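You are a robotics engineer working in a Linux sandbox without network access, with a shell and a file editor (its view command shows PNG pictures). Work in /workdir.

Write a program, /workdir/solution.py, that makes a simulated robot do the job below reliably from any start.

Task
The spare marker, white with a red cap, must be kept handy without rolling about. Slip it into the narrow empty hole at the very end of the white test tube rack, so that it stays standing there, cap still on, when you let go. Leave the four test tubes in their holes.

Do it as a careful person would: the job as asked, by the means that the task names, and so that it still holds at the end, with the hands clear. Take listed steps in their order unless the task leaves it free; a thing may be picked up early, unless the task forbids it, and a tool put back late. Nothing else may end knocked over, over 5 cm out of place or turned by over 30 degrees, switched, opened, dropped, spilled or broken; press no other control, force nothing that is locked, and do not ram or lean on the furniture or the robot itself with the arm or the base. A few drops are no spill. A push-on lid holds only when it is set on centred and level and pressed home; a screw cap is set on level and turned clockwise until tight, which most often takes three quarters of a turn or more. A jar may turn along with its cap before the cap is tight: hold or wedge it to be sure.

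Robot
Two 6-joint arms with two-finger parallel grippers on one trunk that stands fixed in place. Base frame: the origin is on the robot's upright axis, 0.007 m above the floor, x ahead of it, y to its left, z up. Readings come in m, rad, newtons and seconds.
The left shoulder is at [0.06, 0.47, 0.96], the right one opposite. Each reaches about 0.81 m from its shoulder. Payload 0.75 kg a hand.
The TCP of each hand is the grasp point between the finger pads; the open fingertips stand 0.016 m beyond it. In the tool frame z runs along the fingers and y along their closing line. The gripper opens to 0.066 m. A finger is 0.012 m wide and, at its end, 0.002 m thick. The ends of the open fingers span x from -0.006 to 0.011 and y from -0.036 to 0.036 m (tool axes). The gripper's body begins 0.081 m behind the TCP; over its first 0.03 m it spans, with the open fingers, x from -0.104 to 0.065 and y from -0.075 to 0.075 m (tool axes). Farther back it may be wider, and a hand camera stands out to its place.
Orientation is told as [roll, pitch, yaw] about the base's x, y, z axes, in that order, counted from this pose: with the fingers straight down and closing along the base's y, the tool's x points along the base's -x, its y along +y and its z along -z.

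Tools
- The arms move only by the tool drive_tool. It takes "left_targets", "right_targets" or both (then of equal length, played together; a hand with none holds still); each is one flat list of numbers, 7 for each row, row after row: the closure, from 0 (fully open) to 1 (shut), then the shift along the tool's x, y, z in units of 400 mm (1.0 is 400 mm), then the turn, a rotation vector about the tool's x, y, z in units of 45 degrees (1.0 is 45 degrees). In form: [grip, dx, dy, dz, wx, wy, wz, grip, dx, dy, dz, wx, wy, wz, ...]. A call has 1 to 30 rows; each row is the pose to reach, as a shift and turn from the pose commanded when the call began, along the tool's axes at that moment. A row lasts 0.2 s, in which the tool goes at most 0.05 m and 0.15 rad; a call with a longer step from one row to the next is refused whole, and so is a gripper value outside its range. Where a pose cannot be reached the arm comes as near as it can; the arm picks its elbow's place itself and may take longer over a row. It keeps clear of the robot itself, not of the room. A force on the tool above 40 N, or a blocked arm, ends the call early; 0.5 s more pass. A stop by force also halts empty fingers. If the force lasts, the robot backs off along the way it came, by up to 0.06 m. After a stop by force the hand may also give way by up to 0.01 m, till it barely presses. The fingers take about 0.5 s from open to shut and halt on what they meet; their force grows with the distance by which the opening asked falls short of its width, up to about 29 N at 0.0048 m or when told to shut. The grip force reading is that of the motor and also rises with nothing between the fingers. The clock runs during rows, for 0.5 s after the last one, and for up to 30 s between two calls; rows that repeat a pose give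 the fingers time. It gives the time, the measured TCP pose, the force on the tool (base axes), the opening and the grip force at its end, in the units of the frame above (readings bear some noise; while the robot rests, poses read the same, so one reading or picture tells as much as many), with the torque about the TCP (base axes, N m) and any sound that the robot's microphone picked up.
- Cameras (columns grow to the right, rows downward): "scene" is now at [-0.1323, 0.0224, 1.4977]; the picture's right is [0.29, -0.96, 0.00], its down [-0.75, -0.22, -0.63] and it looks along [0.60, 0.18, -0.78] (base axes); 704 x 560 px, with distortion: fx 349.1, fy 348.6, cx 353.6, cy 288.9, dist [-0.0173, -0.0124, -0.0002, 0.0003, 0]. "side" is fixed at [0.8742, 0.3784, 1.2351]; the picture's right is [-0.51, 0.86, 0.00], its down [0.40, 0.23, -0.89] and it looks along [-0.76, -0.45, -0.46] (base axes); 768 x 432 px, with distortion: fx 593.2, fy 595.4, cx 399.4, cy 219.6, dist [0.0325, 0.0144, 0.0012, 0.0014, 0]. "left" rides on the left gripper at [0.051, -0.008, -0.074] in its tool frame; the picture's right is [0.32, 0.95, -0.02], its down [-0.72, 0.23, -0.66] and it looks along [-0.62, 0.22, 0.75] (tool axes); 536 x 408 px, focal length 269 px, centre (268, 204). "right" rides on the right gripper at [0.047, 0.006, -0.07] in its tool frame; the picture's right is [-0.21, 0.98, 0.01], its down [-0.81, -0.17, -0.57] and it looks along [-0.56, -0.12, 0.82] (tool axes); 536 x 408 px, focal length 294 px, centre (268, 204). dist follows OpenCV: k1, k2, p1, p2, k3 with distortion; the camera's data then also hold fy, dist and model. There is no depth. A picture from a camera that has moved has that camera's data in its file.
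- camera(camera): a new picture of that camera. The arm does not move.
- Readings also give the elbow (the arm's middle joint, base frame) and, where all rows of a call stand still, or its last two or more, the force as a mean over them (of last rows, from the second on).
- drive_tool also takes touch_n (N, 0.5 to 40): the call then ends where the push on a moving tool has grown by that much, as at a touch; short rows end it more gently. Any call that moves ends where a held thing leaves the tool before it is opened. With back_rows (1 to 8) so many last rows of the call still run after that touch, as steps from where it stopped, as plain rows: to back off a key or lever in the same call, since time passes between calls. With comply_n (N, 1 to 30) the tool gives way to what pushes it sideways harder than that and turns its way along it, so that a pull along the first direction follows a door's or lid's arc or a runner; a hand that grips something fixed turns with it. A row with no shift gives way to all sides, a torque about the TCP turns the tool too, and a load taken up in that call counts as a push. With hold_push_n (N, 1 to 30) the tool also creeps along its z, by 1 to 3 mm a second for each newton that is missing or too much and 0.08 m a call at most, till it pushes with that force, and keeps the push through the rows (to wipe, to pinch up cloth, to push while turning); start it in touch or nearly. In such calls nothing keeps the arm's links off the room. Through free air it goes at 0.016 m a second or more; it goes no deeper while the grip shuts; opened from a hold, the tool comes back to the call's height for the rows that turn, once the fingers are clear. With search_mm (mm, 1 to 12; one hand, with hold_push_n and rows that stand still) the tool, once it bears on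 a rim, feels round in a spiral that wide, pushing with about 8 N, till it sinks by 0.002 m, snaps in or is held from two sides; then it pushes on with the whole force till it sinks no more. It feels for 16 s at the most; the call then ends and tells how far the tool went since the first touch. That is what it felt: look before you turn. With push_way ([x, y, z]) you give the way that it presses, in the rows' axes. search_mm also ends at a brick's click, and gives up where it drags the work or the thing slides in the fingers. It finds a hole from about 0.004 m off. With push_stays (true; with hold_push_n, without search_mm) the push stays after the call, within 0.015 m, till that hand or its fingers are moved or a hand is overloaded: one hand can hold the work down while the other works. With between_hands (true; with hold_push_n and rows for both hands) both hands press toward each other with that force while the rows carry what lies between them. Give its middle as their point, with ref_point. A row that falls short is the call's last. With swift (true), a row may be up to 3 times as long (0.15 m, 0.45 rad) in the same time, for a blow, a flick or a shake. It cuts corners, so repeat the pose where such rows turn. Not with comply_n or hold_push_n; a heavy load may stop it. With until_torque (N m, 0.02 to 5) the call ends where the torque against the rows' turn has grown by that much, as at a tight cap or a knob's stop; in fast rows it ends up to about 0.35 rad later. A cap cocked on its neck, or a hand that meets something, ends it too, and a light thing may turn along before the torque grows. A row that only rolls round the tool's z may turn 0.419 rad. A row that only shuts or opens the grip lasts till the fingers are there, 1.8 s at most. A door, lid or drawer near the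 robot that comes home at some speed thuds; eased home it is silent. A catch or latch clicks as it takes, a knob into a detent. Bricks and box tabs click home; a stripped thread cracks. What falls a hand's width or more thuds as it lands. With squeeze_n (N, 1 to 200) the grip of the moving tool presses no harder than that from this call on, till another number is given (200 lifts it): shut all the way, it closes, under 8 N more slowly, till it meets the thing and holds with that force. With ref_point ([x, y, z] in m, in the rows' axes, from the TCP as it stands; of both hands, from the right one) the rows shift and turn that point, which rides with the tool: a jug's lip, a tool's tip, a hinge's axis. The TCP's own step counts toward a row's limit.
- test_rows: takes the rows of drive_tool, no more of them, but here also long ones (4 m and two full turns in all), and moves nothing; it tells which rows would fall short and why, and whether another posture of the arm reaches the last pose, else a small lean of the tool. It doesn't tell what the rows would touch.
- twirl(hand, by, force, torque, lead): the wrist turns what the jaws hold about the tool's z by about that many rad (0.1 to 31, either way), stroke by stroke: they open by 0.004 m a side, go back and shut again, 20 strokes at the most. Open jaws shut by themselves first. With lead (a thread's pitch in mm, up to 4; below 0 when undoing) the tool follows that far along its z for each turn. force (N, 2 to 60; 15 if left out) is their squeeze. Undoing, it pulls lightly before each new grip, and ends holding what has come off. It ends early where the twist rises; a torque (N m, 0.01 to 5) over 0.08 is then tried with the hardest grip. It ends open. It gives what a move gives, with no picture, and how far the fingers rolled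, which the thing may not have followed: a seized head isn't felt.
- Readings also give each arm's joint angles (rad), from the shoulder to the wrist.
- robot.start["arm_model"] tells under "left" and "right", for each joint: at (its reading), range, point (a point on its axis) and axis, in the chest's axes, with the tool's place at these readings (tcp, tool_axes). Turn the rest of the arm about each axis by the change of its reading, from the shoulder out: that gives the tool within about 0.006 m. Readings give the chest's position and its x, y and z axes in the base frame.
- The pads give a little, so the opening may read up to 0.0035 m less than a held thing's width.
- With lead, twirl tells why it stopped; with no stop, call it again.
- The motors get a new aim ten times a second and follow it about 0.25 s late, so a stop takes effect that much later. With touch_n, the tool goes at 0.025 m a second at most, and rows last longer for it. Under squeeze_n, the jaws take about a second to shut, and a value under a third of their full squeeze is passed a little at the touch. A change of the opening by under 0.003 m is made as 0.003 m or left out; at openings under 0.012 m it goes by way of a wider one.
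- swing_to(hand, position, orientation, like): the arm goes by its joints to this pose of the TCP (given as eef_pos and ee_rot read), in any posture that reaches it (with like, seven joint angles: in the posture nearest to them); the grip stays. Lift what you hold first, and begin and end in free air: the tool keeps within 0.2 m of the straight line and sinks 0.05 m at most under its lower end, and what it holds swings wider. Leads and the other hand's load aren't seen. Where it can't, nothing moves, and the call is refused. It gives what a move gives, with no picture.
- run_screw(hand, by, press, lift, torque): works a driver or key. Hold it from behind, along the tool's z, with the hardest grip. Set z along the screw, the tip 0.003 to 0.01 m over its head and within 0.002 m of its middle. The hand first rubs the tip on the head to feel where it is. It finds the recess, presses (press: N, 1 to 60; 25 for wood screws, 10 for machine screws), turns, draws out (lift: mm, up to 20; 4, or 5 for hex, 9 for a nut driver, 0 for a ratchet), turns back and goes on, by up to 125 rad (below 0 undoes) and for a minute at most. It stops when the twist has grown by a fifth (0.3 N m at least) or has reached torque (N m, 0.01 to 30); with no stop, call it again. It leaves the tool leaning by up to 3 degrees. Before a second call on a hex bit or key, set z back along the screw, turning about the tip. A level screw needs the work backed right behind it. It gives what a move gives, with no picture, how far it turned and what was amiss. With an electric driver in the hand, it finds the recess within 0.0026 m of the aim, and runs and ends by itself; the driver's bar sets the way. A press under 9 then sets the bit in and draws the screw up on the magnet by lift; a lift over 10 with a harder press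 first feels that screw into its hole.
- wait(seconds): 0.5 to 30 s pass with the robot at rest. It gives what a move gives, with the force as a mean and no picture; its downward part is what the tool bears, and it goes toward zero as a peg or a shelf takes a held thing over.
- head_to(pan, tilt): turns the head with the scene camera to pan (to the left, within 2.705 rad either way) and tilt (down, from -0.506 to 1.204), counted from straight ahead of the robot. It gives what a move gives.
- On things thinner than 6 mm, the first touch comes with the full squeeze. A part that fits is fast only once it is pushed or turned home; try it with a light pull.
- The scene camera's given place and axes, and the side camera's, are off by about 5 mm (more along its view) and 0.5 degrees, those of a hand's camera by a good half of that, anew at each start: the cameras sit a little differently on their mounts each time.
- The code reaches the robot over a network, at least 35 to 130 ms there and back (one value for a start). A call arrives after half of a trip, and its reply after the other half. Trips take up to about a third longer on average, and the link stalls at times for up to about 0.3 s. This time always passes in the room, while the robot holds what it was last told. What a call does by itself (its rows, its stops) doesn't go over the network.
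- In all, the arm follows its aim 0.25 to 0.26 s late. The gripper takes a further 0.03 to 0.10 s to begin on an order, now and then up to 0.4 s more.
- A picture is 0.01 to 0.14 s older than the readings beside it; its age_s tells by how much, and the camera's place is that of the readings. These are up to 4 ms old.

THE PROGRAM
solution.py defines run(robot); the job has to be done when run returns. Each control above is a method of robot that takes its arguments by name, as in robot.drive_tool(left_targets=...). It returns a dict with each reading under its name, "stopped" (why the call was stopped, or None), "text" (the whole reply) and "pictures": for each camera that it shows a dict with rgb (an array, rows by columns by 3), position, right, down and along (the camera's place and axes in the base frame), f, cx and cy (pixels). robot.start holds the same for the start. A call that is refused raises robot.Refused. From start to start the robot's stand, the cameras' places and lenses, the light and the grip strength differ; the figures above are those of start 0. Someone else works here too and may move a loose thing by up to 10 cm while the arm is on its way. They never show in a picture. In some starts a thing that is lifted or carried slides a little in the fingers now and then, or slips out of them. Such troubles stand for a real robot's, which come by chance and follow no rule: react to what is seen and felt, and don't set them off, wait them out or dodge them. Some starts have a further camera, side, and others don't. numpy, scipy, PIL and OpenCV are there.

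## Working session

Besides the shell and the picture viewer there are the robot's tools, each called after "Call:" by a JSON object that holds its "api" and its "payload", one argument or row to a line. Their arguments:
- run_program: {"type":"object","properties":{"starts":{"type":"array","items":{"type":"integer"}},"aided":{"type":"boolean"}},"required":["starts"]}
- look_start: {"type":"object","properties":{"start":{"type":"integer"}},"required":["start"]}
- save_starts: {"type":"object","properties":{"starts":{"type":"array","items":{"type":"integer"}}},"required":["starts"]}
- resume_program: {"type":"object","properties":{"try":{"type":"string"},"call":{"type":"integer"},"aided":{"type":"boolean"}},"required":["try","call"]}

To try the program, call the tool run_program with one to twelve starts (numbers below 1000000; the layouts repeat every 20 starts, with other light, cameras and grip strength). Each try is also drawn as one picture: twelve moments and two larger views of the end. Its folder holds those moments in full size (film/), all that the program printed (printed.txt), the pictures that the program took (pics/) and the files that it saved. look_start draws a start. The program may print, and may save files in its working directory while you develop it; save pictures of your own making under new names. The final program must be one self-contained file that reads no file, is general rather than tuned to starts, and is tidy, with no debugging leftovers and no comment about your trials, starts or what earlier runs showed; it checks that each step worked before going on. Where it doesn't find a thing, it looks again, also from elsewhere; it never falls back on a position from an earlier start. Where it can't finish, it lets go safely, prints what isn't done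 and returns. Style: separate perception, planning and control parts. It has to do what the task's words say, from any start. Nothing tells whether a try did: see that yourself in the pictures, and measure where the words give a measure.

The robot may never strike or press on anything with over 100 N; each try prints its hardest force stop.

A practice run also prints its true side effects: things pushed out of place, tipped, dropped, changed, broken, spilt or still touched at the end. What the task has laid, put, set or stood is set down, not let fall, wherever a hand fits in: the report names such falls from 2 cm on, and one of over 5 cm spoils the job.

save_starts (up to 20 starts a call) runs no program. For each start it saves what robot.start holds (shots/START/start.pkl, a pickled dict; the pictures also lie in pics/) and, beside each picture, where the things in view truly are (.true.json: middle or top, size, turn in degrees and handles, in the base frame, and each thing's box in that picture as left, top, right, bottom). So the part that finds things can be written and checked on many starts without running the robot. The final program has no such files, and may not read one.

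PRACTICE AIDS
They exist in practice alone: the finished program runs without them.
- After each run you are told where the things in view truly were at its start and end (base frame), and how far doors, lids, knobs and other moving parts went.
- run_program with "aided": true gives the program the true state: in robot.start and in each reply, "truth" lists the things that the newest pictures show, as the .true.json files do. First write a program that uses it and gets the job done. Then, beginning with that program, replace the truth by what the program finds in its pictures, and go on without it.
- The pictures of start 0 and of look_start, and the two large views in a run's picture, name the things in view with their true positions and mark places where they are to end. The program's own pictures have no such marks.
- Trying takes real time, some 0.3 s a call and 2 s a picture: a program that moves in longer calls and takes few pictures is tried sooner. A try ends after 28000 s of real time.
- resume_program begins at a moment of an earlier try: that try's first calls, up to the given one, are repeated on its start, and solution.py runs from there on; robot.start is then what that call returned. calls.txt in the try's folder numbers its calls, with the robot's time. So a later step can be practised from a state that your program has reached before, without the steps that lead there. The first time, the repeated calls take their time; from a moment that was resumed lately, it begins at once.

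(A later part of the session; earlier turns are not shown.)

```bash
cd /workdir && ls -la . src dev && wc -l src/*.py dev/*.py && cat src/1_geometry.py src/2_vision.py
```

```text
.:
total 96
drwxr-xr-x 10 agent agent  4096 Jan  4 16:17 .
drwxr-xr-x 22 root  root   4096 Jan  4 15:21 ..
drwxr-xr-x  2 agent agent  4096 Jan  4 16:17 __pycache__
drwxr-xr-x  2 agent agent  4096 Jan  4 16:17 dev
drwxr-xr-x  2 agent agent  4096 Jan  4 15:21 pics
drwxr-xr-x  7 agent agent  4096 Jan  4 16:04 runs
drwxr-xr-x 27 agent agent  4096 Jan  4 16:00 shots
-rw-r--r--  1 agent agent   874 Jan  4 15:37 show_truth.py
-rw-r--r--  1 agent agent 52784 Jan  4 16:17 solution.py
drwxr-xr-x  2 agent agent  4096 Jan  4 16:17 src
drwxr-xr-x  3 agent agent  4096 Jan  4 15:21 start0
drwxr-xr-x  2 agent agent  4096 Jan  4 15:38 tmp

dev:
total 144
drwxr-xr-x  2 agent agent  4096 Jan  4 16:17 .
drwxr-xr-x 10 agent agent  4096 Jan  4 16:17 ..
-rw-r--r--  1 agent agent 50714 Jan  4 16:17 _all.py
-rwxr-xr-x  1 agent agent   149 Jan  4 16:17 build.sh
-rw-r--r--  1 agent agent  2170 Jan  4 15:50 ctl0.py
-rw-r--r--  1 agent agent  2044 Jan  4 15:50 exp1.py
-rw-r--r--  1 agent agent  2174 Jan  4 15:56 exp2.py
-rw-r--r--  1 agent agent  2438 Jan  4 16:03 exp3.py
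-rw-r--r--  1 agent agent  2070 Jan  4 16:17 hooks.py
-rw-r--r--  1 agent agent   885 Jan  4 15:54 jerr.py
-rw-r--r--  1 agent agent  1414 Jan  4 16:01 jerr2.py
-rw-r--r--  1 agent agent  8386 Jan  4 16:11 keep.pkl
-rw-r--r--  1 agent agent  3432 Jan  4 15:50 kin.py
-rw-r--r--  1 agent agent  1500 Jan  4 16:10 lib.py
-rw-r--r--  1 agent agent   514 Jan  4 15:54 mont.py
-rw-r--r--  1 agent agent   541 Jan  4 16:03 mounts.py
-rw-r--r--  1 agent agent  1030 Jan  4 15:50 reach.py
-rw-r--r--  1 agent agent   966 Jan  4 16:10 t1.py
-rw-r--r--  1 agent agent  2665 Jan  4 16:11 t2.py
-rw-r--r--  1 agent agent  1645 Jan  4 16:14 t3.py
-rw-r--r--  1 agent agent   799 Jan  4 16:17 t4.py
-rw-r--r--  1 agent agent   412 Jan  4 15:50 tr.py

src:
total 68
drwxr-xr-x  2 agent agent  4096 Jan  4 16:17 .
drwxr-xr-x 10 agent agent  4096 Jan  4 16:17 ..
-rw-r--r--  1 agent agent  3029 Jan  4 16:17 1_geometry.py
-rw-r--r--  1 agent agent 15133 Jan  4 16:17 2_vision.py
-rw-r--r--  1 agent agent  5293 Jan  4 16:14 3_finders.py
-rw-r--r--  1 agent agent 10715 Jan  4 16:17 4_planning.py
-rw-r--r--  1 agent agent  5527 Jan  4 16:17 5_control.py
-rw-r--r--  1 agent agent 11017 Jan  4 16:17 6_task.py
   115 src/1_geometry.py
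   327 src/2_vision.py
   104 src/3_finders.py
   216 src/4_planning.py
   130 src/5_control.py
   243 src/6_task.py
  1135 dev/_all.py
    43 dev/ctl0.py
    43 dev/exp1.py
    48 dev/exp2.py
    43 dev/exp3.py
    48 dev/hooks.py
    14 dev/jerr.py
    24 dev/jerr2.py
    90 dev/kin.py
    30 dev/lib.py
    11 dev/mont.py
     9 dev/mounts.py
    18 dev/reach.py
    17 dev/t1.py
    40 dev/t2.py
    24 dev/t3.py
    10 dev/t4.py
    10 dev/tr.py
  2792 total
"""Stand the red-capped marker in the empty end hole of the test tube rack.

One hand takes the marker with tilted fingers, turns it cap up and lowers it
into the hole, guided by the camera of the other hand.
"""
import itertools
from collections import namedtuple

import cv2
import numpy as np
from scipy import ndimage
from scipy.spatial.transform import Rotation

# ---------------------------------------------------------------------------
# Geometry and the shapes of the things (metres, radians)
# ---------------------------------------------------------------------------

DEG = np.pi / 180
UP = np.array([0.0, 0.0, 1.0])

MARKER_LENGTH = 0.134
MARKER_RADIUS = 0.0077
CAP_START = 0.0945
PLUG_LENGTH = 0.008

RACK_LENGTH, RACK_WIDTH, RACK_HEIGHT = 0.168, 0.044, 0.075
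RACK_SHEET = 0.004
SHELF_DEPTH = 0.0488
HOLE_WIDTH = 0.021
HOLE_DEPTH = RACK_HEIGHT - RACK_SHEET
HOLE_PLACES = (np.arange(6) - 2.5) * 0.026
TUBE_RADIUS = 0.009
TUBE_RISE = 0.079


class Setback(Exception):
    """A step did not work."""


def unit(v):
    v = np.asarray(v, float)
    return v / np.maximum(np.linalg.norm(v, axis=-1, keepdims=True), 1e-12)


def rot(vector):
    return cv2.Rodrigues(np.asarray(vector, float))[0]


def rotvec(matrix):
    return Rotation.from_matrix(matrix).as_rotvec()


def wrap(angle):
    return (angle + np.pi) % (2 * np.pi) - np.pi


def heading(angle):
    return np.array([np.cos(angle), np.sin(angle), 0.0])


def azimuth(v):
    return np.arctan2(v[1], v[0])


def flat(v):
    return v * [1.0, 1.0, 0.0]


def angle_between(a, b):
    return np.arccos(np.clip(unit(a) @ unit(b), -1, 1))


def angle_about(axis, a, b):
    """Signed turn about a unit axis that takes a toward b."""
    a, b = a - axis * (axis @ a), b - axis * (axis @ b)
    return np.arctan2(axis @ np.cross(a, b), a @ b)


def turn_onto(a, b):
    """Shortest rotation that takes direction a onto direction b."""
    return rot(unit(np.cross(a, b)) * angle_between(a, b))


def frame(z, toward_x):
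    """Axes with the given z, and x as near to toward_x as it can be."""
    z = unit(z)
    y = unit(np.cross(z, toward_x))
    return np.column_stack([np.cross(y, z), y, z])


class Pose(namedtuple("Pose", "p R")):
    """A place and three axes (the columns of R)."""

    def to_world(self, points):
        return np.asarray(points) @ self.R.T + self.p

    def to_local(self, points):
        return (points - self.p) @ self.R

    def inverse(self):
        return Pose(-self.p @ self.R, self.R.T)

    def __matmul__(self, other):
        return Pose(self.to_world(other.p), self.R @ other.R)

    def shifted(self, shift):
        return Pose(self.p + shift, self.R)

    def steps_to(self, goal, step, turn):
        """Even steps up to the goal, none longer than step or turn."""
        shift, spin = goal.p - self.p, rotvec(goal.R @ self.R.T)
        n = int(max(np.linalg.norm(shift) / step, np.linalg.norm(spin) / turn)) + 1
        return [Pose(self.p + shift * k / n, rot(spin * k / n) @ self.R) for k in range(1, n + 1)]


# ---------------------------------------------------------------------------
# Perception: edge models fitted to pictures
# ---------------------------------------------------------------------------

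class Body:
    """Something whose pose a fit may change; bloom widens its outline in pixels."""

    def __init__(self, pose, scale=1.0):
        self.pose, self.scale, self.bloom = pose, scale, 0.0

    def place(self, points):
        return self.pose.to_world(np.asarray(points) * self.scale)

    def localise(self, points):
        return self.pose.to_local(points) / self.scale

    def copy(self):
        return type(self)(self.pose, self.scale)


class Edges:
    """Gradient of one picture channel, and a field that scores edge directions."""

    def __init__(self, channel, signed, floor, usable):
        self.signed, self.usable = signed, usable
        self.gradient = np.dstack([ndimage.gaussian_filter(channel, 0.8, order=o)
                                   for o in ((0, 1), (1, 0))])
        size = np.linalg.norm(self.gradient, axis=2)
        self.noise = max(floor, 1.5 * np.median(size[usable])) if usable.any() else floor
        self.gradient *= usable[..., None]
        self.field = self.code(self.gradient / np.hypot(size, self.noise)[..., None])

    def code(self, v):
        """Directions as they are, or with doubled angle where their sign is unknown."""
        if not self.signed:
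            v = np.stack([v[..., 0] ** 2 - v[..., 1] ** 2, 2 * v[..., 0] * v[..., 1]], axis=-1)
        return v.astype(np.float32)


def sample(image, pixels):
    """Bilinear values of an image at (..., 2) pixel places; zero outside."""
    shape = pixels.shape[:-1] + image.shape[2:]
    if pixels.size == 0:
        return np.zeros(shape, np.float32)
    places = np.clip(pixels, -5e3, 5e3).reshape(len(pixels), -1, 2).astype(np.float32)
    return cv2.remap(image.astype(np.float32, copy=False), places, None, cv2.INTER_LINEAR).reshape(shape)


class View(Body):
    """A picture with its camera, and its brightness and redness edges."""

    def __init__(self, picture):
        axes = np.column_stack([picture["right"], picture["down"], picture["along"]])
        super().__init__(Pose(np.array(picture["position"], float), rot(rotvec(axes))))
        self.focal = np.array([picture["f"], picture.get("fy", picture["f"])])
        self.centre = np.array([picture["cx"], picture["cy"]])
        rgb = np.asarray(picture["rgb"], np.float32)
        self.size = np.array(rgb.shape[1::-1])
        if picture.get("dist") is not None:
            lens = np.diag([*self.focal, 1.0])
            lens[:2, 2] = self.centre
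            rgb = cv2.undistort(rgb, lens, np.array(picture["dist"], float))
        peak = cv2.blur(rgb.max(axis=2), (3, 3))
        level = np.percentile(peak, 85)
        rgb /= np.maximum(np.median(rgb[peak >= 0.6 * level], axis=0), 1.0)
        self.brightness = np.log(rgb.mean(axis=2) + 0.25)
        self.redness = rgb[..., 0] - rgb[..., 1:].mean(axis=2)
        self.rgb = rgb
        self.grey = Edges(self.brightness, False, 0.004, ~self._robot_mask(peak < 0.42 * level))
        self.red = Edges(self.redness, True, 0.02, np.ones(peak.shape, bool))

    @staticmethod
    def _robot_mask(dark):
        """The large dark areas, which are the robot's own parts."""
        dark = cv2.morphologyEx(dark.astype(np.uint8), cv2.MORPH_OPEN, np.ones((3, 3), np.uint8))
        _, labels, stats, _ = cv2.connectedComponentsWithStats(dark)
        large = (stats[:, cv2.CC_STAT_AREA] > 1200)[labels] & (dark > 0)
        return cv2.dilate(large.astype(np.uint8), np.ones((9, 9), np.uint8)) > 0

    def project(self, points):
        local = self.pose.to_local(points)
        return local[..., :2] / np.maximum(local[..., 2:], 1e-3) * self.focal + self.centre

    def ray(self, pixel):
        return self.pose.R @ unit([*((pixel - self.centre) / self.focal), 1.0])

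    def contains(self, pixels, margin=2):
        return np.all((pixels >= margin) & (pixels < self.size - 1 - margin), axis=-1)


def rack_parts():
    """The rack's boxes, and points with directions along its edges."""
    x, y, half = RACK_LENGTH / 2, RACK_WIDTH / 2, HOLE_WIDTH / 2
    inner = x - RACK_SHEET
    bars = np.r_[-inner, np.ravel(HOLE_PLACES[:, None] + [-half, half]), inner].reshape(-1, 2)
    boxes = [[(-x, -y, -RACK_HEIGHT), (x, y, -HOLE_DEPTH)]]
    lines = []
    for top in (0.0, -SHELF_DEPTH):
        under = top - RACK_SHEET
        boxes += [[(-x, -y, under), (x, -half, top)], [(-x, half, under), (x, y, top)]]
        boxes += [[(a, -y, under), (b, y, top)] for a, b in bars]
        for z, s in itertools.product((top, under), (-1, 1)):
            lines.append([(-inner, s * y, z), (inner, s * y, z)])
            for c in HOLE_PLACES:
                lines.append([(c - half, s * half, z), (c + half, s * half, z)])
                lines.append([(c + s * half, -half, z), (c + s * half, half, z)])
    for end in (-1, 1):
        boxes.append(np.sort([(end * inner, -y, -RACK_HEIGHT), (end * x, y, 0.0)], axis=0))
        lines.append([(end * x, -y, 0.0), (end * x, y, 0.0)])
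        lines += [[(end * a, s * y, -HOLE_DEPTH), (end * a, s * y, -RACK_SHEET)]
                  for a in (x, inner) for s in (-1, 1)]
    points, directions = [], []
    for a, b in np.array(lines):
        length = np.linalg.norm(b - a)
        along = np.linspace(0.003, length - 0.003, int(length / 0.004))
        points.append(a + along[:, None] * unit(b - a))
        directions.append(np.tile(unit(b - a), (len(along), 1)))
    return np.array(boxes), np.vstack(points), np.vstack(directions)


class Rack(Body):
    """Origin in the middle of the top plate, z up, x toward the empty end."""

    channel = "grey"
    boxes, points, directions = rack_parts()

    @property
    def hole(self):
        return self.place([HOLE_PLACES[-1], 0, 0])

    @property
    def bench(self):
        return self.pose.p[2] - RACK_HEIGHT

    def hides(self, eye, points):
        """Which points the rack hides from the eye."""
        points = self.localise(points)
        rays = unit(self.localise(eye) - points)[:, None, None] + 1e-9
        cuts = (self.boxes + [[1e-4], [-1e-4]] - points[:, None, None]) / rays
        enter, leave = cuts.min(axis=2).max(axis=2), cuts.max(axis=2).min(axis=2)
        return ((leave > enter) & (leave > 0)).any(axis=1)

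    def outline(self, eye):
        shown = ~self.hides(eye, self.place(self.points))
        return self.points[shown], self.directions[shown]


class Marker(Body):
    """Origin at the tail with its red plug, z toward the red cap."""

    channel = "red"
    red_parts = ((0.0, PLUG_LENGTH), (CAP_START, MARKER_LENGTH))

    @property
    def tail(self):
        return self.pose.p

    @property
    def axis(self):
        return self.pose.R[:, 2]

    def hides(self, eye, points):
        """Which points the marker hides from the eye."""
        points = self.localise(points)
        rays = self.localise(eye) - points
        nearest = -np.sum(flat(points) * rays, axis=1) / np.sum(flat(rays) ** 2, axis=1)
        at = points + np.clip(nearest, 0, 1)[:, None] * rays
        return ((np.linalg.norm(flat(at), axis=1) < MARKER_RADIUS + 0.001)
                & (at[:, 2] > -MARKER_RADIUS) & (at[:, 2] < MARKER_LENGTH))

    def outline(self, eye):
        """Points round the red parts, all directed the same way round."""
        eye = self.localise(eye)
        points, directions = [], []
        half = np.arccos(min(0.95, MARKER_RADIUS / max(np.hypot(*eye[:2]), 1e-6)))
        for low, high in self.red_parts:
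            for side in (-1, 1):
                for z in np.linspace(low + 0.002, high - 0.003, int((high - low) / 0.002) + 2):
                    points.append(heading(azimuth(eye) + side * half) * MARKER_RADIUS + z * UP)
                    directions.append(side * UP)
            for z, end in ((low, -1), (high, 1)):
                far_side = end * (eye[2] - z) > 0 and z in (0.0, MARKER_LENGTH)
                for angle in azimuth(eye) + far_side * np.pi + np.linspace(-0.9, 0.9, 9):
                    points.append(heading(angle) * MARKER_RADIUS + z * UP)
                    directions.append(heading(angle + np.pi / 2) * (end if far_side else -end))
        return np.array(points), np.array(directions)


class Trace:
    """The part of a body's outline that a view can show."""

    def __init__(self, view, body, behind=None):
        self.view, self.body, self.edges = view, body, getattr(view, body.channel)
        self.points, self.directions = body.outline(view.pose.p)
        if behind is not None:
            self.keep(~behind.hides(view.pose.p, body.place(self.points)))
        self.targets = self.normals = self.weights = None

    def keep(self, which):
        self.points, self.directions = self.points[which], self.directions[which]

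    def pixels(self):
        return self.view.project(self.body.place(self.points))

    def pixels_and_normals(self):
        pixels = self.pixels()
        along = unit(self.view.project(self.body.place(self.points + 1e-3 * self.directions)) - pixels)
        return pixels, along[:, ::-1] * [1, -1]

    def in_sight(self):
        pixels = self.pixels()
        return self.view.contains(pixels) & (sample(self.edges.usable, pixels) > 0.5)

    def support(self):
        """For each point, from -1 to 1, how well the picture shows an edge there."""
        pixels, normals = self.pixels_and_normals()
        found = sample(self.edges.field, pixels - self.body.bloom * normals)
        return np.sum(found * self.edges.code(normals), axis=1)

    def best_shift(self, reach):
        """The shift within reach pixels at which the outline fits best, and its score."""
        pixels, normals = self.pixels_and_normals()
        near = self.view.contains(pixels, -reach)
        if near.sum() < 10:
            return np.zeros(2), 0.0
        cells = np.round(pixels[near]).astype(int)
        corner = cells.min(axis=0)
        cells -= corner
        stencil = np.zeros((*(cells.max(axis=0)[::-1] + 1), 2), np.float32)
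        np.add.at(stencil, (cells[:, 1], cells[:, 0]), self.edges.code(normals[near]))
        window = cv2.warpAffine(self.edges.field, np.c_[np.eye(2), reach - corner],
                                (stencil.shape[1] + 2 * reach, stencil.shape[0] + 2 * reach))
        scores = cv2.GaussianBlur(cv2.matchTemplate(window, stencil, cv2.TM_CCORR), (0, 0), 0.7)
        _, best, _, where = cv2.minMaxLoc(scores)
        return np.array(where, float) - reach, best

    def aim_at_shift(self, shift):
        pixels, self.normals = self.pixels_and_normals()
        self.targets, self.weights = pixels + shift, np.ones(len(pixels))
        return self

    def aim_at_edges(self, reach):
        """Give each point the likeliest edge within about reach pixels as its target."""
        self.keep(self.in_sight())
        pixels, self.normals = self.pixels_and_normals()
        offsets = np.arange(-reach - 1, reach + 1.01, 0.5)
        places = pixels[:, None] + offsets[:, None] * self.normals[:, None]
        along = (self.normals[:, ::-1] * [-1, 1])[:, None]
        gradient = sum(sample(self.edges.gradient, places + k * along) for k in (-1.3, 0, 1.3)) / 3
        slope = np.sum(gradient * self.normals[:, None], axis=2)
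        slope = np.maximum(slope, 0) if self.edges.signed else np.abs(slope)
        before, middle, after = slope[:, :-2], slope[:, 1:-1], slope[:, 2:]
        askew = np.abs(np.sum(gradient * along, axis=2))[:, 1:-1]
        peaks = middle * ((middle > before) & (middle >= after) & (middle > 1.5 * askew))
        pick = np.arange(len(pixels)), np.argmax(peaks * np.exp(-(offsets[1:-1] / reach) ** 2), axis=1)
        bend = np.maximum(2 * middle[pick] - before[pick] - after[pick], 1e-9)
        found = offsets[1:-1][pick[1]] + 0.25 * np.clip((after[pick] - before[pick]) / bend, -1, 1)
        self.targets = pixels + found[:, None] * self.normals
        self.weights = peaks[pick] ** 2 / (peaks[pick] ** 2 + (1.5 * self.edges.noise) ** 2)
        return self

    def misses(self):
        return np.sum((self.pixels() - self.targets) * self.normals, axis=1) - self.body.bloom


def freedom(shift=0.0, turn=0.0, scale=0.0, bloom=0.0):
    """How far a body may be from where it is thought, along and about its own axes."""
    return np.r_[np.ones(3) * shift, np.ones(3) * turn * DEG, scale, bloom]


class Fit:
    """Robust least squares that moves bodies, within their freedom, onto picture edges."""

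    def __init__(self, freedoms):
        self.anchors = [(body, body.pose, body.scale) for body in freedoms]
        self.spread = np.concatenate(list(freedoms.values()))
        self.free = np.flatnonzero(self.spread)
        self.state = np.zeros(len(self.free))

    def _misses(self, state, traces):
        change = np.zeros(len(self.spread))
        change[self.free] = state * self.spread[self.free]
        for (body, pose, scale), c in zip(self.anchors, change.reshape(len(self.anchors), -1)):
            body.pose, body.scale, body.bloom = pose @ Pose(c[:3], rot(c[3:6])), scale * (1 + c[6]), c[7]
        return np.concatenate([trace.misses() for trace in traces])

    def solve(self, traces, tolerance):
        trust = np.concatenate([trace.weights for trace in traces])
        identity = np.eye(len(self.state))
        for _ in range(3):
            misses = self._misses(self.state, traces)
            slopes = np.array([self._misses(self.state + 1e-3 * e, traces) - misses for e in identity]) / 1e-3
            weighted = slopes * trust / (1 + (misses / tolerance) ** 2) ** 2
            self.state -= np.linalg.solve(weighted @ slopes.T + identity, weighted @ misses + self.state)
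        self._misses(self.state, traces)

    def align(self, sights, reaches):
        """Fit sights, each the arguments of a Trace, to ever nearer edges."""
        for reach in reaches:
            self.solve([Trace(*sight).aim_at_edges(reach) for sight in sights], 0.6 * reach)


def lock_on(view, guesses, reach, slack, tries=8):
    """Slide each guess over the picture, refine the best ones and rank them by support."""
    trace, seen_from, scored = None, None, []
    for guess in guesses:
        direction = guess.localise(view.pose.p)
        if trace is None or angle_between(direction, seen_from) > 15 * DEG:
            trace, seen_from = Trace(view, guess), direction
        trace.body = guess
        scored.append((guess, *trace.best_shift(reach)))
    ranked = []
    for guess, shift, _ in sorted(scored, key=lambda s: -s[2])[:tries]:
        fit = Fit({guess: slack})
        fit.solve([Trace(view, guess).aim_at_shift(shift)], 1e3)
        fit.align([(view, guess)], (5, 4, 3, 2, 2, 1.5))
        ranked.append((Trace(view, guess).support().sum(), guess))
    return sorted(ranked, key=lambda r: -r[0])


def clarity(view, body, behind=None):
    """Mean support of the part of a body's outline that is in sight."""
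    trace = Trace(view, body, behind)
    shown = trace.in_sight()
    return trace.support()[shown].sum() / max(shown.sum(), 0.4 * len(shown), 1)
```

```bash
cd /workdir && cat src/3_finders.py src/4_planning.py
```

```text
# ---------------------------------------------------------------------------
# Perception: finding the marker and the rack
# ---------------------------------------------------------------------------

CLEAR_MARKER = 0.6
CLEAR_RACK = 0.45


def red_blobs(view):
    """Centre and area of the red patches in a view, largest first."""
    red = (view.redness > 0.1) & (view.redness > 0.22 * view.rgb[..., 0])
    count, labels, stats, _ = cv2.connectedComponentsWithStats(red.astype(np.uint8))
    blobs = []
    for label in 1 + np.argsort(-stats[1:count, cv2.CC_STAT_AREA])[:40]:
        rows, columns = np.nonzero(labels == label)
        strength = view.redness[rows, columns]
        core = strength > 0.45 * np.percentile(strength, 80)
        if len(strength) >= 3:
            blobs.append((np.array([columns[core].mean(), rows[core].mean()]), core.sum()))
    return blobs


def find_lying_marker(view):
    """The marker lying level: a red cap and a red plug with white between them."""
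    cap_middle, plug_middle = (CAP_START + MARKER_LENGTH) / 2, PLUG_LENGTH / 2
    found = []
    for (cap_pixel, cap_area), (plug_pixel, plug_area) in itertools.combinations(red_blobs(view), 2):
        rays = np.array([view.ray(cap_pixel), view.ray(plug_pixel)])
        if rays[:, 2].max() > -0.2 or plug_area > 0.7 * cap_area:
            continue
        rays /= -rays[:, 2:]
        cap, plug = view.pose.p + rays * (cap_middle - plug_middle) / np.linalg.norm(rays[0] - rays[1])
        axis = unit(cap - plug)
        marker = Marker(Pose(plug - axis * plug_middle, frame(axis, UP)))
        trace = Trace(view, marker)
        hull = cv2.convexHull(trace.pixels()[trace.points[:, 2] >= CAP_START].astype(np.float32))
        if not 0.5 < cap_area / max(cv2.contourArea(hull), 1) < 1.7 or np.linalg.norm(cap - view.pose.p) > 1.3:
            continue
        reach = max(2.0, 0.2 * np.sqrt(cap_area))
        tilt = 6.0 if cap_area > 600 else 0.0
        Fit({marker: freedom(0.02, (8, tilt, 0), bloom=0.5)}).align([(view, marker)], (reach, reach, 3, 2, 2))
        barrel = sample(view.rgb, view.project(marker.place(np.outer(np.linspace(0.02, 0.08, 13), UP))))
        white = np.median(barrel.min(axis=1)) > 0.55 and np.median(np.ptp(barrel, axis=1)) < 0.25
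        if white:
            found.append((clarity(view, marker), marker))
    score, marker = max(found, key=lambda f: f[0], default=(0, None))
    return marker if score > CLEAR_MARKER else None


def find_rack_on_bench(view, bench):
    """The rack anywhere within the arms' reach; which end is empty is left open."""
    guesses = [Rack(Pose(np.array([x, y, bench + RACK_HEIGHT]), frame(UP, heading(yaw))))
               for yaw in np.arange(-180, 0, 5) * DEG
               for y in np.arange(-0.4, 0.41, 0.1) for x in np.arange(0.3, 0.61, 0.1)]
    reach = int(0.08 * view.focal[0])
    _, rack = lock_on(view, guesses, reach, freedom((0.05, 0.05, 0.01), (1, 1, 5)), tries=12)[0]
    return rack if clarity(view, rack) > CLEAR_RACK else None


def find_rack_near(view, expected, reach=55):
    """The rack in a hand camera's view, near to where it is expected."""
    sight = expected.pose.p - view.pose.p
    axes = frame(sight, expected.pose.R[:, 0])
    guesses = [Rack(Pose(expected.pose.p + sight * farther, rot(axes @ turn * DEG) @ expected.pose.R))
               for turn in itertools.product((0, -5, 5), (0, -5, 5), np.arange(-10, 10.1, 2.5))
               for farther in (0, -0.04, 0.04, -0.08, 0.08)]
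    _, rack = lock_on(view, guesses, reach, freedom(0.03, 10), tries=12)[0]
    return rack if clarity(view, rack) > CLEAR_RACK else None


def find_marker_near(view, expected, reach=60):
    """The marker, near to where it is expected."""
    sight = expected.tail - view.pose.p
    axes = frame(sight, expected.axis)
    guesses = [Marker(Pose(expected.tail + sight * farther, rot(axes @ turn * DEG) @ expected.pose.R), expected.scale)
               for turn in itertools.product([0], [0], np.arange(-20, 20.1, 1.0))
               for farther in np.arange(-0.14, 0.141, 0.02)]
    _, marker = lock_on(view, guesses, reach, freedom(0.02, (4, 4, 0), bloom=0.5), tries=4)[0]
    return marker if clarity(view, marker) > CLEAR_MARKER else None


def tube_signs(view, rack):
    """For each hole, from 0 to 1, how clearly a glass rim shows above it."""
    ring = np.array([heading(a) for a in np.arange(0, 360, 15) * DEG])
    leans = np.array(list(itertools.product(*[np.arange(-0.004, 0.0041, 0.0007)] * 2, [TUBE_RISE])))
    signs = []
    for x in HOLE_PLACES:
        inside, rim, outside = (
            sample(view.brightness, view.project(rack.place(leans[:, None] + [x, 0, 0] + ring * r)))
            for r in TUBE_RADIUS + np.array([-0.002, 0, 0.002]))
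        ridge = np.maximum(np.minimum(inside, outside) - rim, rim - np.maximum(inside, outside))
        signs.append(np.clip(ridge / 0.08, 0, 1).mean(axis=1).max())
    return np.array(signs)


def point_to_empty_end(view, rack):
    """The rack with its x toward the end that holds no tubes, if that is plain."""
    signs = tube_signs(view, rack)
    contrast = signs[:2].mean() - signs[-2:].mean()
    if abs(contrast) < 0.2:
        return None
    return rack if contrast > 0 else Rack(Pose(rack.pose.p, rack.pose.R @ rot(UP * np.pi)))


# ---------------------------------------------------------------------------
# Planning
# ---------------------------------------------------------------------------

GRIP_FROM_TAIL = 0.092
GRASP_TILTS = np.array([25, 21, 35, 45]) * DEG
SAFE_HEIGHT = 0.26
GLASSWARE_HEIGHT = 0.16
ABOVE_HOLE = 0.035

Approach = namedtuple("Approach", "cost azimuth viewpoints")


class Kinematics:
    """Joint angles of one arm for a tool pose, and back."""

    def __init__(self, model, chest):
        self.start = np.array(model["at"], float)
        self.limits = np.array(model["range"], float)
        self.points = chest.to_world(model["point"])
        self.axes = unit(np.array(model["axis"]) @ chest.R.T)
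        self.tool = chest @ Pose(np.array(model["tcp"]), rot(rotvec(np.array(model["tool_axes"]).T)))
        self.shoulder, elbow, wrist = self.points[[1, 3, 5]]
        self.upper_arm, self.forearm = elbow - self.shoulder, wrist - elbow
        self.wrist_in_tool = self.tool.to_local(wrist)

    def pose(self, joints):
        pose = self.tool
        for point, axis, angle in list(zip(self.points, self.axes, joints - self.start))[::-1]:
            turn = rot(axis * angle)
            pose = Pose(point - turn @ point, turn) @ pose
        return pose

    def stretch(self, pose):
        """Distance from shoulder to wrist, as a share of the most there can be."""
        reach = np.linalg.norm(pose.to_world(self.wrist_in_tool) - self.shoulder)
        return reach / (np.linalg.norm(self.upper_arm) + np.linalg.norm(self.forearm))

    def joints(self, pose):
        """The elbow-up posture with the wrist bent the positive way."""
        a, change = self.axes, np.zeros(7)
        reach = pose.to_world(self.wrist_in_tool) - self.shoulder
        upper, fore = np.linalg.norm([self.upper_arm, self.forearm], axis=1)
        bend = np.arccos(np.clip((reach @ reach - upper ** 2 - fore ** 2) / (2 * upper * fore), -1, 1))
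        start_bend = angle_about(a[3], self.upper_arm, self.forearm)
        change[0] = angle_about(a[0], self.upper_arm + self.forearm, reach)
        change[3] = np.sign(start_bend) * bend - start_bend
        change[1] = angle_about(a[1], self.upper_arm + rot(a[3] * change[3]) @ self.forearm,
                                rot(-a[0] * change[0]) @ reach)
        arm = rot(a[0] * change[0]) @ rot(a[1] * change[1]) @ rot(a[3] * change[3])
        wrist = arm.T @ pose.R @ self.tool.R.T
        change[5] = angle_between(a[4], wrist @ a[6]) - angle_about(a[5], a[4], a[6])
        change[4] = angle_about(a[4], rot(a[5] * change[5]) @ a[6], wrist @ a[6])
        roll = (rot(a[4] * change[4]) @ rot(a[5] * change[5])).T @ wrist
        change[6] = angle_about(a[6], a[5], roll @ a[5])
        return wrap(self.start + change)

    def strain(self, *poses):
        """How awkward the worst of these poses is; infinite if it is out of reach."""
        worst = 0.0
        for pose in poses:
            q, stretch = self.joints(pose), self.stretch(pose)
            room = np.minimum(q - self.limits[:, 0], self.limits[:, 1] - q)[np.ptp(self.limits, axis=1) > 0]
            if not 0.35 < stretch < 0.98 or room.min() < 10 * DEG or q[5] < 15 * DEG:
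                return np.inf
            worst = max(worst, (max(0.0, stretch - 0.8) / 0.1) ** 3 + (max(0.0, 0.6 - q[5]) / 0.3) ** 2)
        return worst

    def swing(self, start, goal):
        """Tool poses along the straight way in joint space."""
        first, last = self.joints(start), self.joints(goal)
        n = int(np.max(np.abs(last - first) / [0.05, 0.06, 1, 0.08, 0.11, 0.11, 0.11])) + 1
        return [self.pose(first + (last - first) * k / n) for k in range(1, n)] + [goal]


def leaning_tool(direction, tilt):
    """Tool axes with the fingers tilted from straight down toward an azimuth."""
    ahead = heading(direction)
    return frame(ahead * np.sin(tilt) - UP * np.cos(tilt), -ahead - UP * np.tan(tilt))


def park_pose(arm, bench):
    shoulder = arm.kinematics.shoulder
    place = np.array([shoulder[0] + 0.24, 0.7 * shoulder[1], bench + SAFE_HEIGHT + 0.02])
    return Pose(place, leaning_tool(0.0, 0.0))


def grasp_pose(marker, tilt):
    """Fingers astride the barrel beside the cap, tilted toward the tail, tips on the bench."""
    lying = frame(marker.axis, UP)
    over, ahead = lying[:, 0], -lying[:, 2]
    tip_depth = 0.011 * np.sin(tilt) + 0.016 * np.cos(tilt)
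    place = marker.place(UP * GRIP_FROM_TAIL) + over * (tip_depth - MARKER_RADIUS)
    return Pose(place, frame(ahead * np.sin(tilt) - over * np.cos(tilt), -ahead))


def in_hand(tool, marker):
    """The marker's pose in the tool frame, its y along the fingers' closing line."""
    axis = marker.axis @ tool.R
    return Pose(tool.to_local(marker.tail), frame(axis, np.cross([0, 1.0, 0], axis)))


def upright_pose(held, tail, direction):
    """The tool pose that stands the held marker's tail there, fingers toward an azimuth."""
    return Pose(tail, frame(UP, -heading(direction))) @ held.inverse()


def view_pose(arm, target, direction, elevation, distance):
    """The tool pose whose camera sees the target between the open fingertips."""
    eye = arm.camera.p
    sight = unit(np.array([0.013, 0.0, 0.016]) - eye)
    axes = leaning_tool(0.0, np.pi / 2 - elevation - np.arctan2(-sight[0], sight[2]))
    axes = rot(UP * (direction - azimuth(axes @ sight))) @ axes
    return Pose(target - axes @ (eye + sight * distance), axes)


def hand_balls(pose, opening, held=None):
    """Balls (x, y, z, radius) that cover a hand and the marker in it."""
    balls = [(0.05, 0, -0.08, 0.03), (-0.075, 0, -0.105, 0.032), (-0.04, 0, -0.12, 0.03),
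             (0, 0, -0.1, 0.035), (0, 0, -0.15, 0.04), (0, 0, -0.2, 0.045)]
    for side in (-1, 1):
        y = side * opening / 2
        balls += [(0.002, y, 0.008, 0.01), (0.002, y + side * 0.005, -0.012, 0.012),
                  (0.003, y + side * 0.011, -0.036, 0.018), (0, y + side * 0.016, -0.066, 0.024),
                  (0, side * 0.055, -0.096, 0.026)]
    if held is not None:
        balls += [(*held.to_world(UP * z), 0.01) for z in np.linspace(0.008, MARKER_LENGTH - 0.008, 8)]
    balls = np.array(balls)
    return np.c_[pose.to_world(balls[:, :3]), balls[:, 3]]


def tube_balls(rack):
    centres = [(x, 0, z) for x in HOLE_PLACES[:4] for z in np.linspace(0.005, TUBE_RISE - 0.005, 6)]
    return np.c_[rack.place(centres), np.full(len(centres), 0.012)]


def rack_balls(rack):
    centres = [(x, 0, z) for x in HOLE_PLACES for z in (-0.02, -0.055)]
    return np.vstack([tube_balls(rack), np.c_[rack.place(centres), np.full(len(centres), 0.032)]])


def gap(balls, others):
    distances = np.linalg.norm(balls[:, None, :3] - others[:, :3], axis=2)
    return np.min(distances - balls[:, 3:] - others[:, 3])


def plan_inspections(arms, rack):
    """Arms and poses for a look at the rack's holes and tubes, easiest first."""
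    across = rack.pose.R[:, 1] * np.sign(rack.pose.R[0, 1])
    options = []
    for arm, aside in itertools.product(arms, np.arange(-60, 61, 20) * DEG):
        pose = view_pose(arm, rack.pose.p + UP * 0.07, azimuth(across) + aside, 52 * DEG, 0.2)
        options.append((arm.kinematics.strain(pose) + aside ** 2, arm, pose))
    return [(arm, pose) for cost, arm, pose in sorted(options, key=lambda o: o[0]) if np.isfinite(cost)]


def plan_grasp(arm, marker, rack):
    """Cost and finger tilt of the easiest grasp."""
    options = []
    for rank, tilt in enumerate(GRASP_TILTS):
        pose = grasp_pose(marker, tilt)
        room = min(gap(hand_balls(pose.shifted(UP * h), 0.04), rack_balls(rack)) for h in (0, 0.04, 0.08))
        cost = arm.kinematics.strain(pose, pose.shifted(UP * 0.06)) + 2 * rank + 100 * max(0.0, 0.03 - room)
        options.append((cost if room > 0 else np.inf, tilt))
    return min(options)


def plan_viewpoints(watcher, rack, direction, hover, seated):
    """Cost and two camera poses: one to triangulate from, then one to watch from the side."""
    first, last = [], []
    for look, (elevation, distance) in itertools.product(np.arange(-100, 101, 5) * DEG,
                                                         ((34 * DEG, 0.225), (38 * DEG, 0.27))):
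        apart = abs(wrap(look - direction))
        if not 45 * DEG < apart < 145 * DEG or heading(look) @ rack.pose.R[:, 0] > 0.75:
            continue
        pose = view_pose(watcher, rack.hole, look, elevation, distance)
        balls = hand_balls(pose, 0.066)
        cost = 0.3 * watcher.kinematics.strain(pose) + 10 * (distance - 0.225)
        if np.isfinite(cost) and gap(balls, hover) > 0.025:
            first.append((cost, look, pose))
            if gap(balls, seated) > 0.025:
                last.append((cost + ((apart - np.pi / 2) / (25 * DEG)) ** 2, look, pose))
    pairs = [(a[0] + b[0] + (35 * DEG / (a[1] - b[1])) ** 2, (a[2], b[2]))
             for a, b in itertools.product(first, last) if 24 * DEG < abs(a[1] - b[1]) < 61 * DEG]
    return min(pairs, key=lambda p: p[0], default=(np.inf, None))


def plan_approach(holder, watcher, held, rack):
    """From which side the hand brings the marker to the hole, and from where that is watched."""
    best = Approach(np.inf, None, None)
    for direction in np.arange(-85, 86, 5) * DEG:
        hover, seated = (upright_pose(held, rack.hole + UP * h, direction) for h in (ABOVE_HOLE, -HOLE_DEPTH))
        room = gap(hand_balls(seated, 0.03), tube_balls(rack))
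        over_tubes = max(0.0, heading(direction) @ rack.pose.R[:, 0])
        cost = 1.5 * holder.kinematics.strain(hover, seated) + 10 * over_tubes ** 2
        if room > 0.01 and cost < best.cost:
            more, viewpoints = plan_viewpoints(watcher, rack, direction,
                                               hand_balls(hover, 0.016, held), hand_balls(seated, 0.03))
            if cost + more < best.cost:
                best = Approach(cost + more, direction, viewpoints)
    return best


def plan_route(arm, goal, rack, held=None):
    """The lowest way to a pose that keeps well clear of the rack and the bench."""
    start, obstacles = arm.pose, rack_balls(rack)
    wanted = min(0.035, *(gap(hand_balls(end, arm.opening, held), obstacles) - 0.005 for end in (start, goal)))
    for height in rack.bench + np.arange(0.13, SAFE_HEIGHT + 0.06, 0.03):
        up, over = (end.shifted(UP * max(0.0, height - end.p[2])) for end in (start, goal))
        swing = arm.kinematics.swing(up, over)
        balls = np.vstack([hand_balls(pose, arm.opening, held) for pose in swing])
        if gap(balls, obstacles) > wanted and np.min(balls[:, 2] - balls[:, 3]) > rack.bench + 0.07:
            break
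    return start.steps_to(up, 0.02, 0.1) + swing + over.steps_to(goal, 0.02, 0.1)
```

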